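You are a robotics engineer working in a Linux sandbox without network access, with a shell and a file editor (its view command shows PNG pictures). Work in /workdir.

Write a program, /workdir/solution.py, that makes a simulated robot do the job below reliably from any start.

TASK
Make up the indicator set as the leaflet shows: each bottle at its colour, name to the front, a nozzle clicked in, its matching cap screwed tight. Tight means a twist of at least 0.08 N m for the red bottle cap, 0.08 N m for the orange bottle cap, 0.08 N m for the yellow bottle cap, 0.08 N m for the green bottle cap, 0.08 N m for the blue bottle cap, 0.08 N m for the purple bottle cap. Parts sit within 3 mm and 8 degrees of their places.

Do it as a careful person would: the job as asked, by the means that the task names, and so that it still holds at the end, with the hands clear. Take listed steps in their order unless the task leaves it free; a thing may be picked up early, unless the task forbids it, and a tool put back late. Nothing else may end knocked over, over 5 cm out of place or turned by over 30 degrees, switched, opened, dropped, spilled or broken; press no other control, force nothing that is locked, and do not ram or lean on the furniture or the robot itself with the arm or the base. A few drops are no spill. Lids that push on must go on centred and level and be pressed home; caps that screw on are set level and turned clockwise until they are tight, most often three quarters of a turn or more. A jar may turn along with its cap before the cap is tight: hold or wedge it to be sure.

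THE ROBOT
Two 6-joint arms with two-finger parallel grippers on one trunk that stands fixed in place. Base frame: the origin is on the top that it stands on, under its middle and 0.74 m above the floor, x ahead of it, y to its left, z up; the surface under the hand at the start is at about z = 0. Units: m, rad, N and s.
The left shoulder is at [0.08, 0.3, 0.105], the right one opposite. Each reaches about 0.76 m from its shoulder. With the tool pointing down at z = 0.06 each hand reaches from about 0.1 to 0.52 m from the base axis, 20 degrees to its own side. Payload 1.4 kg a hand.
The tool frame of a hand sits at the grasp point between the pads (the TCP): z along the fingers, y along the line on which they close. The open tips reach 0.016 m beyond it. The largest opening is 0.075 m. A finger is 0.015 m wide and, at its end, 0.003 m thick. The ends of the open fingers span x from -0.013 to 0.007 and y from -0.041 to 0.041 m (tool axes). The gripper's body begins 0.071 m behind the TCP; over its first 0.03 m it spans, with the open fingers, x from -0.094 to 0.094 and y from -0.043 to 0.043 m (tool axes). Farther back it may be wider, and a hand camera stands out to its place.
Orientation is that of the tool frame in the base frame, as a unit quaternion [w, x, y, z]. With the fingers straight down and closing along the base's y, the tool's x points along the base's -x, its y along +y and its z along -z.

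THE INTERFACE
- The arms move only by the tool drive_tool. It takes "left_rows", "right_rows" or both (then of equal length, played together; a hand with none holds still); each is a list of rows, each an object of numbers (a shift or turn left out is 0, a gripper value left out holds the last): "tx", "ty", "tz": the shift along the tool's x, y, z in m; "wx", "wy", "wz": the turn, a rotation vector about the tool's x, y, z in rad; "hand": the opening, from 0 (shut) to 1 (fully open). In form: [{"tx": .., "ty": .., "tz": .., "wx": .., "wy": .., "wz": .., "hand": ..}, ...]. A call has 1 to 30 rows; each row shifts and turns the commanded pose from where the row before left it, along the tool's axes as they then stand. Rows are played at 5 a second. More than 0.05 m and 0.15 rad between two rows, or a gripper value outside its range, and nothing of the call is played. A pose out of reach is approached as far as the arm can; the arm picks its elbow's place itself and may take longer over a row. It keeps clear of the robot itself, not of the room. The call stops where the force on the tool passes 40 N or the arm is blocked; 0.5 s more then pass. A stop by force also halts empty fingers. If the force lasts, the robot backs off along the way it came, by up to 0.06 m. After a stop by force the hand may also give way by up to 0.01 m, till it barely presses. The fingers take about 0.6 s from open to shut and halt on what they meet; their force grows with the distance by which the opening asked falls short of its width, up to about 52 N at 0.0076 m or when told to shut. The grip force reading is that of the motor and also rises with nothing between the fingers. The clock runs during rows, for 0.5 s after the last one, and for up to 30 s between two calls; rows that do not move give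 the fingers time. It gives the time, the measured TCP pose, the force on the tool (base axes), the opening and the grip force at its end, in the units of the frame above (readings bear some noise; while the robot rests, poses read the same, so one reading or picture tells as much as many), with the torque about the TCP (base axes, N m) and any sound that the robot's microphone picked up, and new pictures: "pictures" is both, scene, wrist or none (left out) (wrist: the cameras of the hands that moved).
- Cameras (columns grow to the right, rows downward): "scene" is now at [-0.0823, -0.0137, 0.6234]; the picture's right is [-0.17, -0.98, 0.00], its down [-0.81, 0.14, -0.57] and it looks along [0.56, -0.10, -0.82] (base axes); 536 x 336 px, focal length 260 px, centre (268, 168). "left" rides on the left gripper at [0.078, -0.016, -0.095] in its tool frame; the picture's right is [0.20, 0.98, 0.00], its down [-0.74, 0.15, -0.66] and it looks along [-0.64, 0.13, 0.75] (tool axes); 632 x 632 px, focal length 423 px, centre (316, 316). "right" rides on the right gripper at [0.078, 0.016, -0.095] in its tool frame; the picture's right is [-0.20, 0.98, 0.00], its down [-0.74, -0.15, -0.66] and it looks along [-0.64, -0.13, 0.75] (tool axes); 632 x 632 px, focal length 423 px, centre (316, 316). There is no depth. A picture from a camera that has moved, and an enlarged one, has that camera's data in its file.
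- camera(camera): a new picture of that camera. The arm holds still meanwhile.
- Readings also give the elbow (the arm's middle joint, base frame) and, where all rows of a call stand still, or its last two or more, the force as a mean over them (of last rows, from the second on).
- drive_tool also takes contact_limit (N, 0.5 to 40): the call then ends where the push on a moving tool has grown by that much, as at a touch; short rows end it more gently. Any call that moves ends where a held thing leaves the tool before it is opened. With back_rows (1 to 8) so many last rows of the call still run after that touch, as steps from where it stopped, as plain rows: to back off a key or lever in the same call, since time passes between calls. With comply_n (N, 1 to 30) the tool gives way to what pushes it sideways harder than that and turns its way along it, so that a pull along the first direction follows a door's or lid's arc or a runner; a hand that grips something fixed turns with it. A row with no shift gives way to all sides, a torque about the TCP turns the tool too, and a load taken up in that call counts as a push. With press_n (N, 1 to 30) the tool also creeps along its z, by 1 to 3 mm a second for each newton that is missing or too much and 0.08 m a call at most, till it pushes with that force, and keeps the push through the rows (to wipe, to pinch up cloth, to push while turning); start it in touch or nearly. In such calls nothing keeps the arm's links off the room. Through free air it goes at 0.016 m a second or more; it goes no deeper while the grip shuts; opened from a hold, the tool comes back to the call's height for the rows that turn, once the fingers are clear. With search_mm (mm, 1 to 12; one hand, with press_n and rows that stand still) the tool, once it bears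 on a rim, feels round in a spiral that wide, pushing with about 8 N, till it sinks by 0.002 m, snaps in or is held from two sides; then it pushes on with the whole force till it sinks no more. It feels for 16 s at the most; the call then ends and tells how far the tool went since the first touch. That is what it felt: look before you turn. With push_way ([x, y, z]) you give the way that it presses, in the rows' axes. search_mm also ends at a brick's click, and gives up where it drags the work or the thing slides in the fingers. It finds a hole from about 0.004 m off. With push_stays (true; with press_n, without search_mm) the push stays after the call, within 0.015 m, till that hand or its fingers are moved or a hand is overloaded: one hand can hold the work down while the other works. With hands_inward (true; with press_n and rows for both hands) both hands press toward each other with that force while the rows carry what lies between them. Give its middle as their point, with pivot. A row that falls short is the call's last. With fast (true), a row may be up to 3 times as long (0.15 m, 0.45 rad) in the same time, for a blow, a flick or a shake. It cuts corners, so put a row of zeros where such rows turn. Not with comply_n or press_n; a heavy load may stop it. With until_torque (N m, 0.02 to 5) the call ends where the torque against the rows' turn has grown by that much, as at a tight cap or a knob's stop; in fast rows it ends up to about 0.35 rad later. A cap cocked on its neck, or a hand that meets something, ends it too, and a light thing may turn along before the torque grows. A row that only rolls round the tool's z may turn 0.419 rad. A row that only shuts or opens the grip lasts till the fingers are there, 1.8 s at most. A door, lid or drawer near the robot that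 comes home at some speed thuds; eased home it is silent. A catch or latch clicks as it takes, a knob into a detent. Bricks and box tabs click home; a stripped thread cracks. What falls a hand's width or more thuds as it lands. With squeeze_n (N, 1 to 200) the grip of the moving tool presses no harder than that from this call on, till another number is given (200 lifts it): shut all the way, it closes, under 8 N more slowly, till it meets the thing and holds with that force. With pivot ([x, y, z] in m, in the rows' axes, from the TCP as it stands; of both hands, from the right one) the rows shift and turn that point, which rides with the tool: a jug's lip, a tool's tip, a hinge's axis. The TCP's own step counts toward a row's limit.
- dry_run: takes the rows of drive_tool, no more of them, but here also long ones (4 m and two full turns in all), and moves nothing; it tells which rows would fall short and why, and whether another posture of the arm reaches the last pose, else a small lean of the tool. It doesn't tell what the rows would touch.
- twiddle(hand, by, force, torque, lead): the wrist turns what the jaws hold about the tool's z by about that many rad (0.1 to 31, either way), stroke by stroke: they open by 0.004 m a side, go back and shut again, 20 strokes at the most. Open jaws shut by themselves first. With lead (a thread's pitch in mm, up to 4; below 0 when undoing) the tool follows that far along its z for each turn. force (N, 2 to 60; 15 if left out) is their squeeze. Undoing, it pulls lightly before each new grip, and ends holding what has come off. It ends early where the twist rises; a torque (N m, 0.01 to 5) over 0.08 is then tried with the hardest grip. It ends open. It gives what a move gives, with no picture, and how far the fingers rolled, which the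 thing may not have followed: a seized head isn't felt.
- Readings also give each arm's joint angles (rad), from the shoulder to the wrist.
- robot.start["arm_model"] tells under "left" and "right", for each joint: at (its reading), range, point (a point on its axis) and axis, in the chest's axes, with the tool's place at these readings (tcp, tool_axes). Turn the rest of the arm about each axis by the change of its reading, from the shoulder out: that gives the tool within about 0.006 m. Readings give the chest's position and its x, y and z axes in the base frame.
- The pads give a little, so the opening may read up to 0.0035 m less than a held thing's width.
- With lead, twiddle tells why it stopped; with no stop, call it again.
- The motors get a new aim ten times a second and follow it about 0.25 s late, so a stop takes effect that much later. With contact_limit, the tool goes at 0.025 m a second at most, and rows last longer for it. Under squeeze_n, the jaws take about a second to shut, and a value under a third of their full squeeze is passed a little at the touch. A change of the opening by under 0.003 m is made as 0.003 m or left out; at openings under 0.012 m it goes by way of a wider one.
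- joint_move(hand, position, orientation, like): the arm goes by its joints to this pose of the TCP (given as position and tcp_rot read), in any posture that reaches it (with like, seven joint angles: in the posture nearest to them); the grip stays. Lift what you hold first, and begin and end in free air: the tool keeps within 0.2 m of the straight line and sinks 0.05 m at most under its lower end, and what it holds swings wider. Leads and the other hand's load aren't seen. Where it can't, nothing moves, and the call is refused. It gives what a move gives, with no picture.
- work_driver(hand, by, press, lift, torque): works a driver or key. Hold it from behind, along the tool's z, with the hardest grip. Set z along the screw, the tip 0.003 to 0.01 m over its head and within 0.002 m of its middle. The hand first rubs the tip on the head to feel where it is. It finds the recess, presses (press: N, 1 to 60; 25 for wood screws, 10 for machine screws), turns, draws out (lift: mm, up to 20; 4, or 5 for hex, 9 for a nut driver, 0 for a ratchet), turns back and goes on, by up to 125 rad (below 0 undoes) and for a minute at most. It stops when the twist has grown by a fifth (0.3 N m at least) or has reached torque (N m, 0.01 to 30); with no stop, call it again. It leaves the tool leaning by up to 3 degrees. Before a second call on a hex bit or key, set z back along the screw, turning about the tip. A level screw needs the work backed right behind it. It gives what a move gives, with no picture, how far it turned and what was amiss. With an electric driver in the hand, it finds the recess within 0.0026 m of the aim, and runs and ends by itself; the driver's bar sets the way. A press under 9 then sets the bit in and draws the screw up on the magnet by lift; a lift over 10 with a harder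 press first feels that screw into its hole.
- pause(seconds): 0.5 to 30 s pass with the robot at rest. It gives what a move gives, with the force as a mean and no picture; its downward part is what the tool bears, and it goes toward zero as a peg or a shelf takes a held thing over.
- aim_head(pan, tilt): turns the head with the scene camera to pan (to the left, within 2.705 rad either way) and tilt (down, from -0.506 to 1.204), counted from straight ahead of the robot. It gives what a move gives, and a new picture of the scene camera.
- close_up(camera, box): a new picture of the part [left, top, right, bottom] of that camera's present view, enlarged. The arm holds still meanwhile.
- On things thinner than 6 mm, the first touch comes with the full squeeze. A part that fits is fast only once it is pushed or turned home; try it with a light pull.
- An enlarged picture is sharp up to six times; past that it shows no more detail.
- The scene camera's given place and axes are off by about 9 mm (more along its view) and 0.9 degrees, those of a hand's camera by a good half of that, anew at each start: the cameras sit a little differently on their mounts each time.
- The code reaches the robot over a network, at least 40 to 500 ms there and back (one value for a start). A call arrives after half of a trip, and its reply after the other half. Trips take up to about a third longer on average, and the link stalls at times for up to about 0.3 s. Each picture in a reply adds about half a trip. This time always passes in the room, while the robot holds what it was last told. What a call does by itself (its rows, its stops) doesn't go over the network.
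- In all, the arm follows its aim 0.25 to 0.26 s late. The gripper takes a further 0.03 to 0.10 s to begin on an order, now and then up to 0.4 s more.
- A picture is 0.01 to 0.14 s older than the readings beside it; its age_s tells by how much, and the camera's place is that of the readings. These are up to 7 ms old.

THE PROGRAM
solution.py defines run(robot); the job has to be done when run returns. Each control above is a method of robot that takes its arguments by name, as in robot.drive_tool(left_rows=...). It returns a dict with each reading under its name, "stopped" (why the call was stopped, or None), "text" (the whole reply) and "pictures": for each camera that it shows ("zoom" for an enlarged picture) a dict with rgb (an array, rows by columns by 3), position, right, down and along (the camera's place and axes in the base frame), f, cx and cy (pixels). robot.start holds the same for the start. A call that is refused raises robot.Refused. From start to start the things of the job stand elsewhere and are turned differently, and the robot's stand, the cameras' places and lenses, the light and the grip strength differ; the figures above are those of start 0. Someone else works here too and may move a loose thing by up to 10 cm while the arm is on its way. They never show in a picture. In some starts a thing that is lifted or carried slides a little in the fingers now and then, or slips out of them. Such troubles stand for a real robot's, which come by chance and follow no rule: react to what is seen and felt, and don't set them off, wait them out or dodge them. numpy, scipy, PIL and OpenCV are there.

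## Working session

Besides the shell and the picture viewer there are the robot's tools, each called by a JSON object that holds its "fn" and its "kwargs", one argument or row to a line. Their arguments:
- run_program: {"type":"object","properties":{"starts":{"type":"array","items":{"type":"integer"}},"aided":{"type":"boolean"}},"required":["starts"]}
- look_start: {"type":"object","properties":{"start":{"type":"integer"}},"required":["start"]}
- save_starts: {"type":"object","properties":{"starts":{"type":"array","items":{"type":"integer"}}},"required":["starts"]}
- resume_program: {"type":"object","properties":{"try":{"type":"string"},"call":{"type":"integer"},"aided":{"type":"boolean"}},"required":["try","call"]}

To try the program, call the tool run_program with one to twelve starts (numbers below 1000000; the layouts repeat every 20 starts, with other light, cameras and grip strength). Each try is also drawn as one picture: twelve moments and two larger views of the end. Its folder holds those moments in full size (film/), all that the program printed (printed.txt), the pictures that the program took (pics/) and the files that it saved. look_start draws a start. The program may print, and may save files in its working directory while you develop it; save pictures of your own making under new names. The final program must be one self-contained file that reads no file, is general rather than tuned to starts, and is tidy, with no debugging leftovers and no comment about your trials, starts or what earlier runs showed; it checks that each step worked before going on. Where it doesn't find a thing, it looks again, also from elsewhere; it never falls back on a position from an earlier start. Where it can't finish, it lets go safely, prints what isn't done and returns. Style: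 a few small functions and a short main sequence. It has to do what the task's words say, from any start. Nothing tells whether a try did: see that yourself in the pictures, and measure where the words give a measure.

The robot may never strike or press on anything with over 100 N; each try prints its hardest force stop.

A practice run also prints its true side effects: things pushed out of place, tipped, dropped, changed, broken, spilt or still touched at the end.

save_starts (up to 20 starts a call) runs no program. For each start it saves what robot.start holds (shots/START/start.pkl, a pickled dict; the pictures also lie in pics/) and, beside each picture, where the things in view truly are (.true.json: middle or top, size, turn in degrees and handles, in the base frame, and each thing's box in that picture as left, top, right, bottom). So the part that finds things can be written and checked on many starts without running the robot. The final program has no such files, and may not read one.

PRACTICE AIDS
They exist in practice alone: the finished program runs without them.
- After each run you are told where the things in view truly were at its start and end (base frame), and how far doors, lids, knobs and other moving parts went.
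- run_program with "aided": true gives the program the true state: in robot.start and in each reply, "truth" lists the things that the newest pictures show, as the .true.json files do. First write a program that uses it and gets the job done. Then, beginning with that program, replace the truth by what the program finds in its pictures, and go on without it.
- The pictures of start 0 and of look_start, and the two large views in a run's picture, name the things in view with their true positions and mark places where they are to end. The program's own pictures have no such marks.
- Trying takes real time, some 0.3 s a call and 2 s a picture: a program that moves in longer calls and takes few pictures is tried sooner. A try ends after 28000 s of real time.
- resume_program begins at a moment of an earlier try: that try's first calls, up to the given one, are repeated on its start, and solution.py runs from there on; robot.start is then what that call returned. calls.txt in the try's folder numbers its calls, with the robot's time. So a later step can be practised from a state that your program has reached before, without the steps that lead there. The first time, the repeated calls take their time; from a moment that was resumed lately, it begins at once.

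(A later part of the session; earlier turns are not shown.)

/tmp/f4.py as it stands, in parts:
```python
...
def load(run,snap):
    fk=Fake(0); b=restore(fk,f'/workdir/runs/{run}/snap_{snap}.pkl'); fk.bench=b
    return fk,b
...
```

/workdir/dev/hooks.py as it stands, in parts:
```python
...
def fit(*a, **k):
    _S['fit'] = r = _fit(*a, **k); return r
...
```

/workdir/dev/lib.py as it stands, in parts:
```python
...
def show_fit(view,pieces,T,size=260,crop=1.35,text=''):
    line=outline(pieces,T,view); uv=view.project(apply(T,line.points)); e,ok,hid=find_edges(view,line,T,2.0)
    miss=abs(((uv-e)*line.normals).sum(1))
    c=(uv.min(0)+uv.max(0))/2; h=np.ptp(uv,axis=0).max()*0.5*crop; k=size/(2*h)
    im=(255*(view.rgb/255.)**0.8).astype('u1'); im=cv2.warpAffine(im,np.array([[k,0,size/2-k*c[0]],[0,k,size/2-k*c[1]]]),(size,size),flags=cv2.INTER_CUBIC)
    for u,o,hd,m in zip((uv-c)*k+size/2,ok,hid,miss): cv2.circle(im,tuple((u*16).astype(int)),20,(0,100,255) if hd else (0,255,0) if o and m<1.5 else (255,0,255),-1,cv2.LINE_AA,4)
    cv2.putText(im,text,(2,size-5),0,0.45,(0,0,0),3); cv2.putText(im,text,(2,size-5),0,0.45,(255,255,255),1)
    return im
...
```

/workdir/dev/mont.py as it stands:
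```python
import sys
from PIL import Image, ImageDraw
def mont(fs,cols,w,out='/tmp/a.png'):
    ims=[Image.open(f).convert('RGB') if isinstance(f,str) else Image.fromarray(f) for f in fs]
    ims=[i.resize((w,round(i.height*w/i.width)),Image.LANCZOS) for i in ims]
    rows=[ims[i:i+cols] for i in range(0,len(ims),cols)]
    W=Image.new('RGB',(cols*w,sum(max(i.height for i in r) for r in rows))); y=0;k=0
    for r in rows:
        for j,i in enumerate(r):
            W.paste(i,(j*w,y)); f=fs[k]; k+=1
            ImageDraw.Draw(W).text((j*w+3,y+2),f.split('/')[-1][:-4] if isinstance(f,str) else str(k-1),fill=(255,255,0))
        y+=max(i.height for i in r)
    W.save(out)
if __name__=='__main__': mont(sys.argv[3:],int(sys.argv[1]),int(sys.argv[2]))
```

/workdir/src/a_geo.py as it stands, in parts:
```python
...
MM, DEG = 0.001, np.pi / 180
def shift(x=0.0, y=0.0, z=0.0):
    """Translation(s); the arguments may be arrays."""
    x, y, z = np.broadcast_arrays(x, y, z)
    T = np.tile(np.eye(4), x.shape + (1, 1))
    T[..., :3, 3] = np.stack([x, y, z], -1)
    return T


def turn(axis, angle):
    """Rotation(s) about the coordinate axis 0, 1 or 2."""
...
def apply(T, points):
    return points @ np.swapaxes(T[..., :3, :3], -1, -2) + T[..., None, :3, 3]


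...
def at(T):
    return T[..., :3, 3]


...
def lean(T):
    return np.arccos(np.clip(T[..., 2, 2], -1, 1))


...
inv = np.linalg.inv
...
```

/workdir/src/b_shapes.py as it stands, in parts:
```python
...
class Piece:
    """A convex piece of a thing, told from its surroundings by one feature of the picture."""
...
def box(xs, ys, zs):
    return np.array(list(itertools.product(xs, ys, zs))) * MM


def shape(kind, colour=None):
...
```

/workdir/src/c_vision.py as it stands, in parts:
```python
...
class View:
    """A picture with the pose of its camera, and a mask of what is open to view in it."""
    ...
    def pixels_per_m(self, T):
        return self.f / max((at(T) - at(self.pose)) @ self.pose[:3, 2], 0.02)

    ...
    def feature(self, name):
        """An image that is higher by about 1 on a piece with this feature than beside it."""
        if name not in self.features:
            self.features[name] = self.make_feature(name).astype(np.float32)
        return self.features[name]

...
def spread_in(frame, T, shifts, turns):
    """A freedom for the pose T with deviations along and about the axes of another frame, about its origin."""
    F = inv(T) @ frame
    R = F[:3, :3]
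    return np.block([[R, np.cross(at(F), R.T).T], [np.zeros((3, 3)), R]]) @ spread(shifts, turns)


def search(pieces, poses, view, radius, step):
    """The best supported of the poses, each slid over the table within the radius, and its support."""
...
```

{"fn": "run_program", "kwargs": {
  "starts": [44,68,22,10,3,0,30,42,8,4,63,60],
  "aided": true
}}

```text
start 44: the program ran to its end; ended at 8 s after 7 calls; force stops 0; side effects: none; picture: runs/030_start44/film.png
truly, at the start (base frame, m): red dropper bottle middle [0.462, 0.232, 0.038], turned -84.0 degrees; orange dropper bottle middle [0.254, 0.213, 0.038], turned -93.0 degrees; yellow dropper bottle middle [0.377, 0.348, 0.038], turned -62.0 degrees; green dropper bottle middle [0.266, 0.402, 0.038], turned 66.0 degrees; blue dropper bottle middle [0.312, 0.202, 0.038], turned -84.0 degrees; purple dropper bottle middle [0.353, 0.29, 0.038], turned -114.0 degrees; dropper nozzle middle [0.399, 0.097, 0.008], turned 159.0 degrees; orange bottle cap middle [0.411, -0.386, 0.02], turned -94.0 degrees; yellow bottle cap middle [0.279, -0.307, 0.013], turned -129.0 degrees; dropper nozzle middle [0.396, -0.218, 0.008], turned -40.0 degrees; purple bottle cap middle [0.34, -0.272, 0.02], turned -85.0 degrees; leaflet middle [0.554, -0.141, 0.133], turned -90.0 degrees; nozzle block middle [0.4, -0.062, 0.008], turned -90.0 degrees
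truly, at the end (base frame, m): red dropper bottle middle [0.462, 0.232, 0.038], turned -84.0 degrees; orange dropper bottle middle [0.254, 0.213, 0.038], turned -93.0 degrees; yellow dropper bottle middle [0.377, 0.348, 0.038], turned -62.0 degrees; green dropper bottle middle [0.266, 0.402, 0.038], turned 66.0 degrees; blue dropper bottle middle [0.312, 0.202, 0.038], turned -84.0 degrees; purple dropper bottle middle [0.353, 0.29, 0.038], turned -114.0 degrees; dropper nozzle middle [0.399, 0.097, 0.008], turned 159.0 degrees; red bottle cap middle [0.192, -0.456, 0.02], turned -53.0 degrees; dropper nozzle middle [0.4, 0.005, 0.024], turned -90.0 degrees; orange bottle cap middle [0.411, -0.386, 0.02], turned -94.0 degrees; dropper nozzle middle [0.4, -0.04, 0.024], turned -90.0 degrees; yellow bottle cap middle [0.279, -0.307, 0.013], turned -129.0 degrees; dropper nozzle middle [0.4, -0.085, 0.024], turned -90.0 degrees; green bottle cap middle [0.406, -0.507, 0.02], turned -101.0 degrees; dropper nozzle middle [0.4, -0.13, 0.024], turned -90.0 degrees; blue bottle cap middle [0.286, -0.441, 0.013], turned 23.0 degrees
calls 7 clock 7.1 real 12 cpu 2

start 68: the program ran to its end; ended at 8 s after 7 calls; force stops 0; side effects: none; picture: runs/030_start68/film.png
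truly, at the start (base frame, m): red dropper bottle middle [0.505, 0.169, 0.038], turned -69.0 degrees; orange dropper bottle middle [0.193, 0.09, 0.038], turned -114.0 degrees; yellow dropper bottle middle [0.274, 0.393, 0.038], turned -97.0 degrees; green dropper bottle middle [0.202, 0.322, 0.038], turned -67.0 degrees; blue dropper bottle middle [0.369, 0.248, 0.038], turned -104.0 degrees; purple dropper bottle middle [0.229, 0.244, 0.038], turned -102.0 degrees; orange bottle cap middle [0.431, -0.408, 0.02], turned -97.0 degrees; yellow bottle cap middle [0.21, -0.328, 0.02], turned -120.0 degrees; blue bottle cap middle [0.283, -0.305, 0.02], turned -110.0 degrees; dropper nozzle middle [0.401, -0.222, 0.008], turned 15.0 degrees; purple bottle cap middle [0.428, -0.322, 0.02], turned -77.0 degrees; leaflet middle [0.582, -0.16, 0.133], turned -93.0 degrees; nozzle block middle [0.333, -0.07, 0.008], turned -89.0 degrees
truly, at the end (base frame, m): red dropper bottle middle [0.505, 0.169, 0.038], turned -69.0 degrees; orange dropper bottle middle [0.193, 0.09, 0.038], turned -114.0 degrees; yellow dropper bottle middle [0.274, 0.393, 0.038], turned -97.0 degrees; green dropper bottle middle [0.202, 0.322, 0.038], turned -67.0 degrees; blue dropper bottle middle [0.369, 0.248, 0.038], turned -104.0 degrees; purple dropper bottle middle [0.229, 0.244, 0.038], turned -102.0 degrees; red bottle cap middle [0.248, -0.454, 0.02], turned -81.0 degrees; orange bottle cap middle [0.431, -0.408, 0.02], turned -97.0 degrees; yellow bottle cap middle [0.21, -0.328, 0.02], turned -120.0 degrees; green bottle cap middle [0.316, -0.528, 0.02], turned -70.0 degrees; dropper nozzle middle [0.335, -0.137, 0.024], turned -89.0 degrees; blue bottle cap middle [0.283, -0.305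, 0.02], turned -110.0 degrees; dropper nozzle middle [0.401, -0.222, 0.008], turned 15.0 degrees; purple bottle cap middle [0.428, -0.322, 0.02], turned -77.0 degrees; nozzle block middle [0.333, -0.07, 0.008], turned -89.0 degrees; leaflet middle [0.582, -0.16, 0.133], turned -93.0 degrees
calls 7 clock 7.2 real 14 cpu 2

start 22: the program ran to its end; ended at 8 s after 7 calls; force stops 0; side effects: none; picture: runs/030_start22/film.png
truly, at the start (base frame, m): red dropper bottle middle [0.528, 0.238, 0.038], turned -87.0 degrees; orange dropper bottle middle [0.265, 0.215, 0.038], turned -134.0 degrees; yellow dropper bottle middle [0.485, 0.334, 0.038], turned 31.0 degrees; green dropper bottle middle [0.311, 0.337, 0.038], turned -68.0 degrees; blue dropper bottle middle [0.409, 0.199, 0.038], turned -96.0 degrees; purple dropper bottle middle [0.199, 0.215, 0.038], turned 167.0 degrees; orange bottle cap middle [0.423, -0.381, 0.02], turned -61.0 degrees; yellow bottle cap middle [0.21, -0.297, 0.02], turned -102.0 degrees; blue bottle cap middle [0.197, -0.35, 0.02], turned -74.0 degrees; dropper nozzle middle [0.329, -0.169, 0.008], turned -33.0 degrees; purple bottle cap middle [0.383, -0.272, 0.02], turned -56.0 degrees; leaflet middle [0.551, -0.07, 0.133], turned -93.0 degrees; nozzle block middle [0.361, -0.029, 0.008], turned -98.0 degrees
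truly, at the end (base frame, m): red dropper bottle middle [0.528, 0.238, 0.038], turned -87.0 degrees; orange dropper bottle middle [0.265, 0.215, 0.038], turned -134.0 degrees; yellow dropper bottle middle [0.485, 0.334, 0.038], turned 31.0 degrees; green dropper bottle middle [0.311, 0.337, 0.038], turned -68.0 degrees; blue dropper bottle middle [0.409, 0.199, 0.038], turned -96.0 degrees; purple dropper bottle middle [0.199, 0.215, 0.038], turned 167.0 degrees; red bottle cap middle [0.194, -0.452, 0.013], turned -19.0 degrees; orange bottle cap middle [0.423, -0.381, 0.02], turned -61.0 degrees; yellow bottle cap middle [0.21, -0.297, 0.02], turned -102.0 degrees; green bottle cap middle [0.288, -0.506, 0.02], turned -97.0 degrees; blue bottle cap middle [0.197, -0.35, 0.02], turned -74.0 degrees; dropper nozzle middle [0.329, -0.169, 0.008], turned -33.0 degrees; purple bottle cap middle [0.383, -0.272, 0.02], turned -56.0 degrees; nozzle block middle [0.361, -0.029, 0.008], turned -98.0 degrees; leaflet middle [0.551, -0.07, 0.133], turned -93.0 degrees
calls 7 clock 7.3 real 12 cpu 2

start 10: the program ran to its end; ended at 8 s after 7 calls; force stops 0; side effects: none; picture: runs/030_start10/film.png
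truly, at the start (base frame, m): red dropper bottle middle [0.354, 0.223, 0.038], turned 130.0 degrees; orange dropper bottle middle [0.182, 0.183, 0.038], turned -73.0 degrees; yellow dropper bottle middle [0.4, 0.283, 0.038], turned -86.0 degrees; green dropper bottle middle [0.222, 0.279, 0.038], turned -90.0 degrees; blue dropper bottle middle [0.317, 0.154, 0.038], turned -112.0 degrees; purple dropper bottle middle [0.255, 0.224, 0.038], turned -93.0 degrees; dropper nozzle middle [0.377, 0.081, 0.008], turned -35.0 degrees; red bottle cap middle [0.143, -0.527, 0.02], turned -71.0 degrees; dropper nozzle middle [0.346, 0.007, 0.024], turned -107.0 degrees; orange bottle cap middle [0.49, -0.302, 0.02], turned -68.0 degrees; dropper nozzle middle [0.332, -0.036, 0.024], turned -107.0 degrees; yellow bottle cap middle [0.167, -0.237, 0.02], turned -90.0 degrees; green bottle cap middle [0.418, -0.382, 0.013], turned 140.0 degrees; blue bottle cap middle [0.155, -0.451, 0.013], turned 118.0 degrees; dropper nozzle middle [0.344, -0.261, 0.008], turned -171.0 degrees; purple bottle cap middle [0.26, -0.395, 0.02], turned -116.0 degrees
truly, at the end (base frame, m): red dropper bottle middle [0.354, 0.223, 0.038], turned 130.0 degrees; orange dropper bottle middle [0.182, 0.183, 0.038], turned -73.0 degrees; yellow dropper bottle middle [0.4, 0.283, 0.038], turned -86.0 degrees; green dropper bottle middle [0.222, 0.279, 0.038], turned -90.0 degrees; blue dropper bottle middle [0.317, 0.154, 0.038], turned -112.0 degrees; purple dropper bottle middle [0.255, 0.224, 0.038], turned -93.0 degrees; dropper nozzle middle [0.377, 0.081, 0.008], turned -35.0 degrees; dropper nozzle middle [0.346, 0.007, 0.024], turned -107.0 degrees; orange bottle cap middle [0.49, -0.302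, 0.02], turned -68.0 degrees; dropper nozzle middle [0.332, -0.036, 0.024], turned -107.0 degrees; yellow bottle cap middle [0.167, -0.237, 0.02], turned -90.0 degrees; dropper nozzle middle [0.319, -0.079, 0.024], turned -107.0 degrees; green bottle cap middle [0.418, -0.382, 0.013], turned 140.0 degrees; dropper nozzle middle [0.305, -0.121, 0.024], turned -107.0 degrees; dropper nozzle middle [0.344, -0.261, 0.008], turned -171.0 degrees; purple bottle cap middle [0.26, -0.395, 0.02], turned -116.0 degrees
calls 7 clock 6.7 real 10 cpu 2

start 3: the program ran to its end; ended at 8 s after 7 calls; force stops 0; side effects: none; picture: runs/030_start3/film.png
truly, at the start (base frame, m): red dropper bottle middle [0.367, 0.215, 0.038], turned -99.0 degrees; orange dropper bottle middle [0.248, 0.148, 0.038], turned 143.0 degrees; yellow dropper bottle middle [0.451, 0.322, 0.038], turned -64.0 degrees; green dropper bottle middle [0.182, 0.239, 0.038], turned -88.0 degrees; blue dropper bottle middle [0.51, 0.08, 0.038], turned 134.0 degrees; purple dropper bottle middle [0.363, 0.109, 0.038], turned -68.0 degrees; orange bottle cap middle [0.392, -0.451, 0.013], turned 121.0 degrees; yellow bottle cap middle [0.232, -0.308, 0.02], turned -106.0 degrees; dropper nozzle middle [0.409, -0.176, 0.024], turned -91.0 degrees; green bottle cap middle [0.47, -0.506, 0.02], turned -116.0 degrees; dropper nozzle middle [0.409, -0.221, 0.024], turned -91.0 degrees; blue bottle cap middle [0.303, -0.41, 0.013], turned -173.0 degrees; dropper nozzle middle [0.408, -0.266, 0.024], turned -91.0 degrees; purple bottle cap middle [0.421, -0.343, 0.02], turned -115.0 degrees; leaflet middle [0.562, -0.238, 0.133], turned -87.0 degrees; nozzle block middle [0.41, -0.154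, 0.008], turned -91.0 degrees
truly, at the end (base frame, m): red dropper bottle middle [0.367, 0.215, 0.038], turned -99.0 degrees; orange dropper bottle middle [0.248, 0.148, 0.038], turned 143.0 degrees; yellow dropper bottle middle [0.451, 0.322, 0.038], turned -64.0 degrees; green dropper bottle middle [0.182, 0.239, 0.038], turned -88.0 degrees; blue dropper bottle middle [0.51, 0.08, 0.038], turned 134.0 degrees; purple dropper bottle middle [0.363, 0.109, 0.038], turned -68.0 degrees; red bottle cap middle [0.25, -0.427, 0.02], turned -66.0 degrees; dropper nozzle middle [0.411, -0.086, 0.024], turned -91.0 degrees; orange bottle cap middle [0.392, -0.451, 0.013], turned 121.0 degrees; dropper nozzle middle [0.41, -0.131, 0.024], turned -91.0 degrees; yellow bottle cap middle [0.232, -0.308, 0.02], turned -106.0 degrees; dropper nozzle middle [0.409, -0.176, 0.024], turned -91.0 degrees; green bottle cap middle [0.47, -0.506, 0.02], turned -116.0 degrees; dropper nozzle middle [0.409, -0.221, 0.024], turned -91.0 degrees; blue bottle cap middle [0.303, -0.41, 0.013], turned -173.0 degrees; dropper nozzle middle [0.408, -0.266, 0.024], turned -91.0 degrees
calls 7 clock 7.2 real 12 cpu 2

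start 0: the program ran to its end; ended at 7 s after 7 calls; force stops 0; side effects: none; picture: runs/030_start0/film.png
truly, at the start (base frame, m): red dropper bottle middle [0.351, 0.166, 0.038], turned -161.0 degrees; orange dropper bottle middle [0.151, 0.127, 0.038], turned -91.0 degrees; yellow dropper bottle middle [0.416, 0.215, 0.038], turned -77.0 degrees; green dropper bottle middle [0.165, 0.272, 0.038], turned -65.0 degrees; blue dropper bottle middle [0.467, 0.047, 0.038], turned -82.0 degrees; purple dropper bottle middle [0.284, 0.093, 0.038], turned -66.0 degrees; red bottle cap middle [0.176, -0.466, 0.02], turned -98.0 degrees; dropper nozzle middle [0.331, -0.188, 0.024], turned -93.0 degrees; dropper nozzle middle [0.328, -0.233, 0.024], turned -93.0 degrees; dropper nozzle middle [0.326, -0.278, 0.024], turned -93.0 degrees; dropper nozzle middle [0.324, -0.323, 0.024], turned -93.0 degrees; purple bottle cap middle [0.369, -0.417, 0.013], turned 86.0 degrees; leaflet middle [0.516, -0.205, 0.133], turned -93.0 degrees; nozzle block middle [0.33, -0.21, 0.008], turned -93.0 degrees
truly, at the end (base frame, m): red dropper bottle middle [0.351, 0.166, 0.038], turned -161.0 degrees; orange dropper bottle middle [0.151, 0.127, 0.038], turned -91.0 degrees; yellow dropper bottle middle [0.416, 0.215, 0.038], turned -77.0 degrees; green dropper bottle middle [0.165, 0.272, 0.038], turned -65.0 degrees; blue dropper bottle middle [0.467, 0.047, 0.038], turned -82.0 degrees; purple dropper bottle middle [0.284, 0.093, 0.038], turned -66.0 degrees; dropper nozzle middle [0.336, -0.098, 0.024], turned -93.0 degrees; dropper nozzle middle [0.333, -0.143, 0.024], turned -93.0 degrees; orange bottle cap middle [0.319, -0.453, 0.02],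 turned -86.0 degrees; dropper nozzle middle [0.331, -0.188, 0.024], turned -93.0 degrees; dropper nozzle middle [0.328, -0.233, 0.024], turned -93.0 degrees; green bottle cap middle [0.317, -0.505, 0.013], turned -24.0 degrees; dropper nozzle middle [0.326, -0.278, 0.024], turned -93.0 degrees; blue bottle cap middle [0.242, -0.415, 0.02], turned -122.0 degrees; dropper nozzle middle [0.324, -0.323, 0.024], turned -93.0 degrees; purple bottle cap middle [0.369, -0.417, 0.013], turned 86.0 degrees
calls 7 clock 6.5 real 16 cpu 2

start 30: the program ran to its end; ended at 8 s after 7 calls; force stops 0; side effects: none; picture: runs/030_start30/film.png
truly, at the start (base frame, m): red dropper bottle middle [0.354, 0.223, 0.038], turned 130.0 degrees; orange dropper bottle middle [0.182, 0.183, 0.038], turned -73.0 degrees; yellow dropper bottle middle [0.4, 0.283, 0.038], turned -86.0 degrees; green dropper bottle middle [0.222, 0.279, 0.038], turned -90.0 degrees; blue dropper bottle middle [0.317, 0.154, 0.038], turned -112.0 degrees; purple dropper bottle middle [0.255, 0.224, 0.038], turned -93.0 degrees; red bottle cap middle [0.143, -0.527, 0.02], turned -71.0 degrees; orange bottle cap middle [0.49, -0.302, 0.02], turned -68.0 degrees; yellow bottle cap middle [0.167, -0.237, 0.02], turned -90.0 degrees; green bottle cap middle [0.418, -0.382, 0.013], turned 140.0 degrees; blue bottle cap middle [0.155, -0.451, 0.013], turned 118.0 degrees; dropper nozzle middle [0.344, -0.261, 0.008], turned -171.0 degrees; nozzle block middle [0.325, -0.057, 0.008], turned -107.0 degrees; leaflet middle [0.519, -0.004, 0.133], turned -93.0 degrees
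truly, at the end (base frame, m): red dropper bottle middle [0.354, 0.223, 0.038], turned 130.0 degrees; orange dropper bottle middle [0.182, 0.183, 0.038], turned -73.0 degrees; yellow dropper bottle middle [0.4, 0.283, 0.038], turned -86.0 degrees; green dropper bottle middle [0.222, 0.279, 0.038], turned -90.0 degrees; blue dropper bottle middle [0.317, 0.154, 0.038], turned -112.0 degrees; purple dropper bottle middle [0.255, 0.224, 0.038], turned -93.0 degrees; dropper nozzle middle [0.377, 0.081, 0.008], turned -35.0 degrees; dropper nozzle middle [0.346, 0.007, 0.024], turned -107.0 degrees; orange bottle cap middle [0.49, -0.302, 0.02], turned -68.0 degrees; dropper nozzle middle [0.332, -0.036, 0.024], turned -107.0 degrees; yellow bottle cap middle [0.167, -0.237, 0.02], turned -90.0 degrees; dropper nozzle middle [0.319, -0.079, 0.024], turned -107.0 degrees; green bottle cap middle [0.418, -0.382, 0.013], turned 140.0 degrees; dropper nozzle middle [0.305, -0.121, 0.024], turned -107.0 degrees; dropper nozzle middle [0.344, -0.261, 0.008], turned -171.0 degrees; purple bottle cap middle [0.26, -0.395, 0.02], turned -116.0 degrees
calls 7 clock 6.9 real 14 cpu 2

start 42: the program ran to its end; ended at 8 s after 7 calls; force stops 0; side effects: none; picture: runs/030_start42/film.png
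truly, at the start (base frame, m): red dropper bottle middle [0.528, 0.238, 0.038], turned -87.0 degrees; orange dropper bottle middle [0.265, 0.215, 0.038], turned -134.0 degrees; yellow dropper bottle middle [0.485, 0.334, 0.038], turned 31.0 degrees; green dropper bottle middle [0.311, 0.337, 0.038], turned -68.0 degrees; blue dropper bottle middle [0.409, 0.199, 0.038], turned -96.0 degrees; purple dropper bottle middle [0.199, 0.215, 0.038], turned 167.0 degrees; orange bottle cap middle [0.423, -0.381, 0.02], turned -61.0 degrees; yellow bottle cap middle [0.21, -0.297, 0.02], turned -102.0 degrees; blue bottle cap middle [0.197, -0.35, 0.02], turned -74.0 degrees; purple bottle cap middle [0.383, -0.272, 0.02], turned -56.0 degrees; leaflet middle [0.551, -0.07, 0.133], turned -93.0 degrees; nozzle block middle [0.361, -0.029, 0.008], turned -98.0 degrees
truly, at the end (base frame, m): red dropper bottle middle [0.528, 0.238, 0.038], turned -87.0 degrees; orange dropper bottle middle [0.265, 0.215, 0.038], turned -134.0 degrees; yellow dropper bottle middle [0.485, 0.334, 0.038], turned 31.0 degrees; green dropper bottle middle [0.311, 0.337, 0.038], turned -68.0 degrees; blue dropper bottle middle [0.409, 0.199, 0.038], turned -96.0 degrees; purple dropper bottle middle [0.199, 0.215, 0.038], turned 167.0 degrees; dropper nozzle middle [0.377, 0.083, 0.024], turned -98.0 degrees; red bottle cap middle [0.194, -0.452, 0.013], turned -19.0 degrees; dropper nozzle middle [0.371, 0.038, 0.024], turned -98.0 degrees; orange bottle cap middle [0.423, -0.381, 0.02], turned -61.0 degrees; dropper nozzle middle [0.364, -0.006, 0.024], turned -98.0 degrees; yellow bottle cap middle [0.21, -0.297, 0.02], turned -102.0 degrees; dropper nozzle middle [0.358, -0.051, 0.024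], turned -98.0 degrees; green bottle cap middle [0.288, -0.506, 0.02], turned -97.0 degrees; dropper nozzle middle [0.352, -0.096, 0.024], turned -98.0 degrees; blue bottle cap middle [0.197, -0.35, 0.02], turned -74.0 degrees
calls 7 clock 7.1 real 10 cpu 2

start 8: the program ran to its end; ended at 8 s after 7 calls; force stops 0; side effects: none; picture: runs/030_start8/film.png
truly, at the start (base frame, m): red dropper bottle middle [0.505, 0.169, 0.038], turned -69.0 degrees; orange dropper bottle middle [0.193, 0.09, 0.038], turned -114.0 degrees; yellow dropper bottle middle [0.274, 0.393, 0.038], turned -97.0 degrees; green dropper bottle middle [0.202, 0.322, 0.038], turned -67.0 degrees; blue dropper bottle middle [0.369, 0.248, 0.038], turned -104.0 degrees; purple dropper bottle middle [0.229, 0.244, 0.038], turned -102.0 degrees; orange bottle cap middle [0.431, -0.408, 0.02], turned -97.0 degrees; yellow bottle cap middle [0.21, -0.328, 0.02], turned -120.0 degrees; blue bottle cap middle [0.283, -0.305, 0.02], turned -110.0 degrees; dropper nozzle middle [0.401, -0.222, 0.008], turned 15.0 degrees; purple bottle cap middle [0.428, -0.322, 0.02], turned -77.0 degrees; leaflet middle [0.582, -0.16, 0.133], turned -93.0 degrees; nozzle block middle [0.333, -0.07, 0.008], turned -89.0 degrees
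truly, at the end (base frame, m): red dropper bottle middle [0.505, 0.169, 0.038], turned -69.0 degrees; orange dropper bottle middle [0.193, 0.09, 0.038], turned -114.0 degrees; yellow dropper bottle middle [0.274, 0.393, 0.038], turned -97.0 degrees; green dropper bottle middle [0.202, 0.322, 0.038], turned -67.0 degrees; blue dropper bottle middle [0.369, 0.248, 0.038], turned -104.0 degrees; purple dropper bottle middle [0.229, 0.244, 0.038], turned -102.0 degrees; red bottle cap middle [0.248, -0.454, 0.02], turned -81.0 degrees; orange bottle cap middle [0.431, -0.408, 0.02], turned -97.0 degrees; yellow bottle cap middle [0.21, -0.328, 0.02], turned -120.0 degrees; green bottle cap middle [0.316, -0.528, 0.02], turned -70.0 degrees; dropper nozzle middle [0.335, -0.137, 0.024], turned -89.0 degrees; blue bottle cap middle [0.283, -0.305, 0.02], turned -110.0 degrees; dropper nozzle middle [0.401, -0.222, 0.008], turned 15.0 degrees; purple bottle cap middle [0.428, -0.322, 0.02], turned -77.0 degrees; nozzle block middle [0.333, -0.07, 0.008], turned -89.0 degrees; leaflet middle [0.582, -0.16, 0.133], turned -93.0 degrees
calls 7 clock 6.8 real 12 cpu 2

start 4: the program ran to its end; ended at 9 s after 7 calls; force stops 0; side effects: none; picture: runs/030_start4/film.png
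truly, at the start (base frame, m): red dropper bottle middle [0.462, 0.232, 0.038], turned -84.0 degrees; orange dropper bottle middle [0.254, 0.213, 0.038], turned -93.0 degrees; yellow dropper bottle middle [0.377, 0.348, 0.038], turned -62.0 degrees; green dropper bottle middle [0.266, 0.402, 0.038], turned 66.0 degrees; blue dropper bottle middle [0.312, 0.202, 0.038], turned -84.0 degrees; purple dropper bottle middle [0.353, 0.29, 0.038], turned -114.0 degrees; dropper nozzle middle [0.399, 0.097, 0.008], turned 159.0 degrees; dropper nozzle middle [0.4, 0.005, 0.024], turned -90.0 degrees; orange bottle cap middle [0.411, -0.386, 0.02], turned -94.0 degrees; dropper nozzle middle [0.4, -0.04, 0.024], turned -90.0 degrees; yellow bottle cap middle [0.279, -0.307, 0.013], turned -129.0 degrees; dropper nozzle middle [0.4, -0.085, 0.024], turned -90.0 degrees; dropper nozzle middle [0.4, -0.13, 0.024], turned -90.0 degrees; dropper nozzle middle [0.396, -0.218, 0.008], turned -40.0 degrees; purple bottle cap middle [0.34, -0.272, 0.02], turned -85.0 degrees; leaflet middle [0.554, -0.141, 0.133], turned -90.0 degrees
truly, at the end (base frame, m): red dropper bottle middle [0.462, 0.232, 0.038], turned -84.0 degrees; orange dropper bottle middle [0.254, 0.213, 0.038], turned -93.0 degrees; yellow dropper bottle middle [0.377, 0.348, 0.038], turned -62.0 degrees; green dropper bottle middle [0.266, 0.402, 0.038], turned 66.0 degrees; blue dropper bottle middle [0.312, 0.202, 0.038], turned -84.0 degrees; purple dropper bottle middle [0.353, 0.29, 0.038], turned -114.0 degrees; dropper nozzle middle [0.399, 0.097, 0.008], turned 159.0 degrees; dropper nozzle middle [0.4, 0.005, 0.024], turned -90.0 degrees; orange bottle cap middle [0.411, -0.386, 0.02], turned -94.0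 degrees; dropper nozzle middle [0.4, -0.04, 0.024], turned -90.0 degrees; yellow bottle cap middle [0.279, -0.307, 0.013], turned -129.0 degrees; dropper nozzle middle [0.4, -0.085, 0.024], turned -90.0 degrees; green bottle cap middle [0.406, -0.507, 0.02], turned -101.0 degrees; dropper nozzle middle [0.4, -0.13, 0.024], turned -90.0 degrees; blue bottle cap middle [0.286, -0.441, 0.013], turned 23.0 degrees; dropper nozzle middle [0.396, -0.218, 0.008], turned -40.0 degrees
calls 7 clock 8.1 real 17 cpu 2

start 63: the program ran to its end; ended at 9 s after 7 calls; force stops 0; side effects: none; picture: runs/030_start63/film.png
truly, at the start (base frame, m): red dropper bottle middle [0.367, 0.215, 0.038], turned -99.0 degrees; orange dropper bottle middle [0.248, 0.148, 0.038], turned 143.0 degrees; yellow dropper bottle middle [0.451, 0.322, 0.038], turned -64.0 degrees; green dropper bottle middle [0.182, 0.239, 0.038], turned -88.0 degrees; blue dropper bottle middle [0.51, 0.08, 0.038], turned 134.0 degrees; purple dropper bottle middle [0.363, 0.109, 0.038], turned -68.0 degrees; dropper nozzle middle [0.4, 0.053, 0.008], turned 165.0 degrees; orange bottle cap middle [0.392, -0.451, 0.013], turned 121.0 degrees; yellow bottle cap middle [0.232, -0.308, 0.02], turned -106.0 degrees; dropper nozzle middle [0.409, -0.176, 0.024], turned -91.0 degrees; green bottle cap middle [0.47, -0.506, 0.02], turned -116.0 degrees; dropper nozzle middle [0.409, -0.221, 0.024], turned -91.0 degrees; blue bottle cap middle [0.303, -0.41, 0.013], turned -173.0 degrees; dropper nozzle middle [0.408, -0.266, 0.024], turned -91.0 degrees; purple bottle cap middle [0.421, -0.343, 0.02], turned -115.0 degrees; leaflet middle [0.562, -0.238, 0.133], turned -87.0 degrees
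truly, at the end (base frame, m): red dropper bottle middle [0.367, 0.215, 0.038], turned -99.0 degrees; orange dropper bottle middle [0.248, 0.148, 0.038], turned 143.0 degrees; yellow dropper bottle middle [0.451, 0.322, 0.038], turned -64.0 degrees; green dropper bottle middle [0.182, 0.239, 0.038], turned -88.0 degrees; blue dropper bottle middle [0.51, 0.08, 0.038], turned 134.0 degrees; purple dropper bottle middle [0.363, 0.109, 0.038], turned -68.0 degrees; dropper nozzle middle [0.4, 0.053, 0.008], turned 165.0 degrees; red bottle cap middle [0.25, -0.427, 0.02], turned -66.0 degrees; dropper nozzle middle [0.411, -0.086, 0.024], turned -91.0 degrees; orange bottle cap middle [0.392, -0.451, 0.013], turned 121.0 degrees; dropper nozzle middle [0.41, -0.131, 0.024], turned -91.0 degrees; yellow bottle cap middle [0.232, -0.308, 0.02], turned -106.0 degrees; dropper nozzle middle [0.409, -0.176, 0.024], turned -91.0 degrees; green bottle cap middle [0.47, -0.506, 0.02], turned -116.0 degrees; dropper nozzle middle [0.409, -0.221, 0.024], turned -91.0 degrees; blue bottle cap middle [0.303, -0.41, 0.013], turned -173.0 degrees
calls 7 clock 7.9 real 12 cpu 3

start 60: the program ran to its end; ended at 9 s after 7 calls; force stops 0; side effects: none; picture: runs/030_start60/film.png
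truly, at the start (base frame, m): red dropper bottle middle [0.351, 0.166, 0.038], turned -161.0 degrees; orange dropper bottle middle [0.151, 0.127, 0.038], turned -91.0 degrees; yellow dropper bottle middle [0.416, 0.215, 0.038], turned -77.0 degrees; green dropper bottle middle [0.165, 0.272, 0.038], turned -65.0 degrees; blue dropper bottle middle [0.467, 0.047, 0.038], turned -82.0 degrees; purple dropper bottle middle [0.284, 0.093, 0.038], turned -66.0 degrees; red bottle cap middle [0.176, -0.466, 0.02], turned -98.0 degrees; dropper nozzle middle [0.324, -0.323, 0.024], turned -93.0 degrees; purple bottle cap middle [0.369, -0.417, 0.013], turned 86.0 degrees; leaflet middle [0.516, -0.205, 0.133], turned -93.0 degrees; nozzle block middle [0.33, -0.21, 0.008], turned -93.0 degrees
truly, at the end (base frame, m): red dropper bottle middle [0.351, 0.166, 0.038], turned -161.0 degrees; orange dropper bottle middle [0.151, 0.127, 0.038], turned -91.0 degrees; yellow dropper bottle middle [0.416, 0.215, 0.038], turned -77.0 degrees; green dropper bottle middle [0.165, 0.272, 0.038], turned -65.0 degrees; blue dropper bottle middle [0.467, 0.047, 0.038], turned -82.0 degrees; purple dropper bottle middle [0.284, 0.093, 0.038], turned -66.0 degrees; dropper nozzle middle [0.336, -0.098, 0.024], turned -93.0 degrees; dropper nozzle middle [0.333, -0.143, 0.024], turned -93.0 degrees; orange bottle cap middle [0.319, -0.453, 0.02], turned -86.0 degrees; dropper nozzle middle [0.331, -0.188, 0.024], turned -93.0 degrees; dropper nozzle middle [0.328, -0.233, 0.024], turned -93.0 degrees; green bottle cap middle [0.317, -0.505, 0.013], turned -24.0 degrees; dropper nozzle middle [0.326, -0.278, 0.024], turned -93.0 degrees; blue bottle cap middle [0.242, -0.415, 0.02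], turned -122.0 degrees; dropper nozzle middle [0.324, -0.323, 0.024], turned -93.0 degrees; purple bottle cap middle [0.369, -0.417, 0.013], turned 86.0 degrees
calls 7 clock 8.1 real 13 cpu 2
```

```bash
cd /workdir && cat > /tmp/f14.py <<'E'
import sys; sys.path.insert(0,'/workdir/dev')
from lib import *
C=[]
for d in sorted(glob.glob('/workdir/runs/030_start*')):
    n=int(d.split('start')[-1]); r=pickle.load(open(d+'/leaf.pkl','rb'))
    sv=pickle.load(open(f'/workdir/dev/lay_{n%20}.pkl','rb')); R0=shift(*sv['off'])@sv['things'][0]['pose']
    tr=r['truth'][0]; true=r['rack']@shift(*(np.array(tr['centre'])-at(R0))*[1,1,0])@turn(2,(tr['yaw']+90)*DEG)
    C.append((n,r,true))
def mk(r):
    v=View(dict(rgb=r['rgb'],f=r['f'],cx=r['centre'][0]+.5,cy=r['centre'][1]+.5),r['pose']); v.open=r['open'].astype('f4'); return v
def err(true,T):
    e=apply(inv(true)@T,np.array([[0,-.21,0],[0,.21,0]]))*1e3
    return np.array([e[0,0]+88,e[1,0]+88,e[:,1].mean()]).round()
if __name__=='__main__':
    ims=[]
    for n,r,true in C:
        v=mk(r); print(n,v.rgb.shape,v.pixels_per_m(r['first']),err(true,r['first']))
        ims.append(show_fit(v,shape('leaflet'),r['first'],400,1.2,str(n)))
    mont(ims,4,400)
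E
python3 /tmp/f14.py
```

```text
Traceback (most recent call last):
  File "/tmp/f14.py", line 7, in <module>
    tr=r['truth'][0]; true=r['rack']@shift(*(np.array(tr['centre'])-at(R0))*[1,1,0])@turn(2,(tr['yaw']+90)*DEG)
       ~~~~~~~~~~^^^
IndexError: list index out of range
```

View /tmp/a.png

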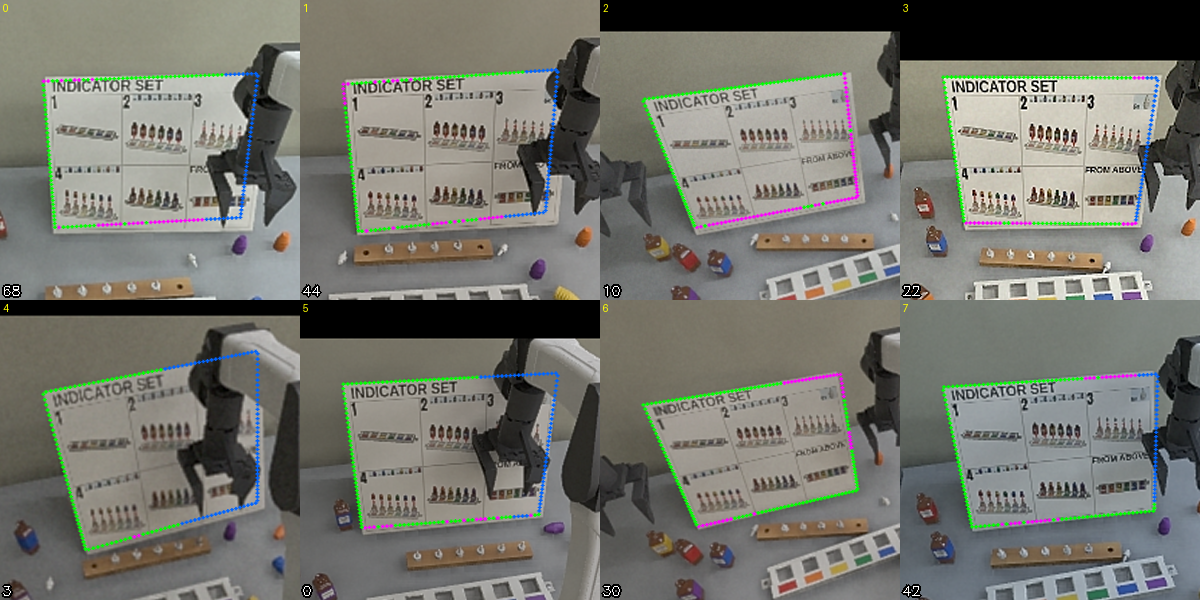

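```bash
cd /workdir && sed -i "s/tr=r\['truth'\]\[0\];/tr=[t for t in pickle.load(open('\/workdir\/dev\/layouts.pkl','rb'))[n%20] if t['name']=='leaflet'][0];/" /tmp/f14.py && python3 /tmp/f14.py
```

```text
0 (336, 536, 3) 699.9463629119667 [ 5. 15.  4.]
10 (336, 536, 3) 639.313159155895 [18. 21. 12.]
22 (336, 536, 3) 726.2817000917058 [ 6. 21. 10.]
3 (336, 536, 3) 570.4589712573572 [18. 10. -0.]
30 (336, 536, 3) 633.8292425669972 [-12.  -0.   0.]
4 (336, 536, 3) 760.3122966163764 [7. 8. 1.]
42 (336, 536, 3) 716.8484130504614 [-12.   4.   5.]
44 (336, 536, 3) 713.3153358893711 [44. 11. -2.]
60 (336, 536, 3) 746.2657918997274 [-7.  0.  1.]
63 (336, 536, 3) 634.5726393770905 [-6. -5.  3.]
68 (336, 536, 3) 732.8261940690196 [48. 19.  1.]
8 (336, 536, 3) 754.5341319792435 [4. 5. 0.]
```

View /tmp/a.png

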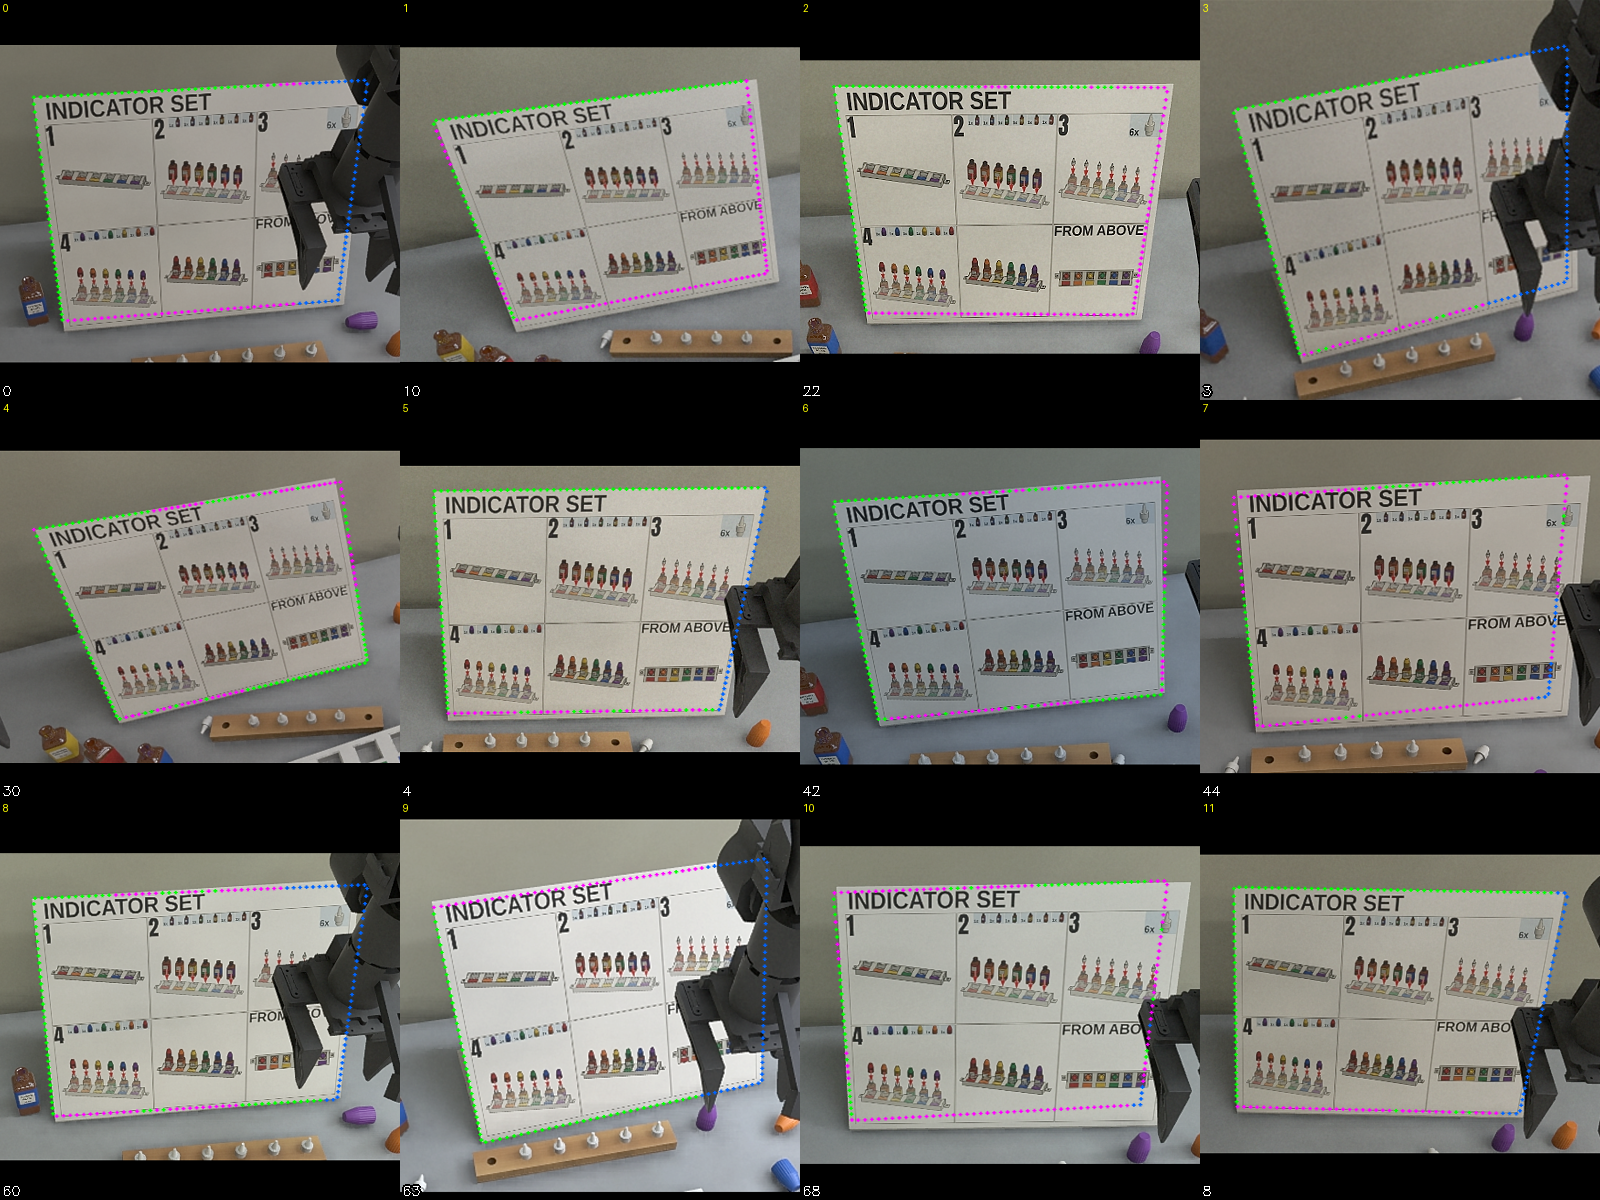

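```bash
cd /workdir && cat > /tmp/f15.py <<'E'
import sys; sys.path.insert(0,'/tmp')
from f14 import *
orig=View.make_feature
close=lambda im,k=9: cv2.morphologyEx(im.astype('f4'),cv2.MORPH_CLOSE,np.ones((k,k)))
def sm(v): return np.log(cv2.GaussianBlur(v.rgb,(0,0),0.8)+8)
def test(name,feat,show=False,size=(210,297),fr=([10,10,5],[0,2,3])):
    View.make_feature=lambda s,n: feat(s) if n=='paper' else orig(s,n)
    pieces=[Piece(box([0],[-size[0],size[0]],[0,size[1]]),'paper',-X)]
    ims=[];E=[]
    for n,r,true in C:
        v=mk(r); T=r['first']; F=shift(*at(T))
        T,_=search(pieces,[F@turn(2,a*DEG)@inv(F)@T@turn(1,b*DEG) for a in range(-6,7,2) for b in (-2,0,2)],v,0.04,0.004)
        f=fit(pieces,T,[v],spread_in(shift(*at(T)),T,*fr),8*MM); T=f.pose
        E.append((n,*err(true,T),round(T[2,3]*1e3),round(lean(T)/DEG,1),round(f.score,2))); ims.append(show_fit(v,pieces,T,400,1.2,str(n)))
    print(name); print(np.array(E).T)
    if show: mont(ims,4,400)
if __name__=='__main__':
    test('paper',lambda v: close(v.feature('light')))
    test('paper15',lambda v: close(v.feature('light'),15))
    test('warm',lambda v: close(v.feature('light')+(sm(v)[...,0]-sm(v)[...,2])/0.1,15))
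    test('red',lambda v: close(sm(v)[...,0]/0.15,15),True)
E
python3 /tmp/f15.py
```

```text
paper
[[  0.    10.    22.     3.    30.     4.    42.    44.    60.    63.    68.     8.  ]
 [  9.    -6.    -5.    13.    -4.     4.   -10.    37.    -5.   -10.     5.     8.  ]
 [ 13.    -5.    -2.    10.    -7.     4.    -8.    28.   -10.    -7.     3.     4.  ]
 [  3.     1.     3.    -0.    -2.     0.     1.     1.    -2.     3.     3.    -0.  ]
 [  2.     1.     2.     0.     3.     2.     6.     1.     0.     4.     0.     0.  ]
 [ 28.2   24.5   25.    28.    29.3   26.7   30.3   24.4   27.9   28.1   24.7   28.5 ]
 [  0.68   0.54   0.55   0.76   0.83   0.74   0.85   0.62   0.66   0.81   0.58   0.75]]
paper15
[[  0.    10.    22.     3.    30.     4.    42.    44.    60.    63.    68.     8.  ]
 [  9.    -6.    -5.    14.    -4.     4.    -9.    37.    -5.    -1.     5.     8.  ]
 [ 13.    -5.    -2.    11.    -7.     4.    -8.    27.   -10.     6.     3.     5.  ]
 [  3.     1.     3.    -0.    -2.     1.     1.     1.    -2.     3.     3.    -0.  ]
 [  2.     1.     2.     0.     3.     2.     6.     1.     0.     1.     0.     0.  ]
 [ 28.2   24.5   24.9   28.    29.2   28.5   30.1   24.4   27.9   28.    24.7   28.6 ]
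 [  0.68   0.54   0.54   0.78   0.86   0.72   0.82   0.6    0.67   0.8    0.58   0.75]]
warm
[[  0.    10.    22.     3.    30.     4.    42.    44.    60.    63.    68.     8.  ]
 [  9.    -8.    -7.    15.    -4.     4.    -9.    36.    -5.     2.     5.     6.  ]
 [ 13.    -7.    -4.    13.    -7.     4.    -8.    26.   -10.     8.     2.     3.  ]
 [  3.     1.     2.    -0.    -2.     0.     1.     1.    -2.     3.     2.    -0.  ]
 [  1.     4.     3.    -1.     3.     2.     6.     1.     0.     0.     1.     1.  ]
 [ 28.2   26.    26.2   28.    29.1   26.7   30.2   24.5   27.9   28.    24.6   28.5 ]
 [  0.69   0.61   0.6    0.78   0.89   0.72   0.82   0.62   0.66   0.76   0.58   0.71]]
red
[[  0.    10.    22.     3.    30.     4.    42.    44.    60.    63.    68.     8.  ]
 [  8.    -7.    -7.    16.    -3.     3.    -8.    36.    -5.    -1.     5.     8.  ]
 [ 12.    -5.    -4.    14.    -7.     3.    -8.    26.   -10.     6.     2.     4.  ]
 [  3.     1.     2.    -0.    -2.     1.     1.     1.    -2.     3.     3.    -0.  ]
 [  2.     2.     3.    -2.     3.     3.     5.     1.     0.     1.     0.     0.  ]
 [ 28.2   24.6   26.2   28.1   29.1   28.7   30.    24.5   27.9   28.    24.6   28.5 ]
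 [  0.73   0.55   0.6    0.84   0.91   0.82   0.84   0.65   0.67   0.88   0.58   0.8 ]]
```

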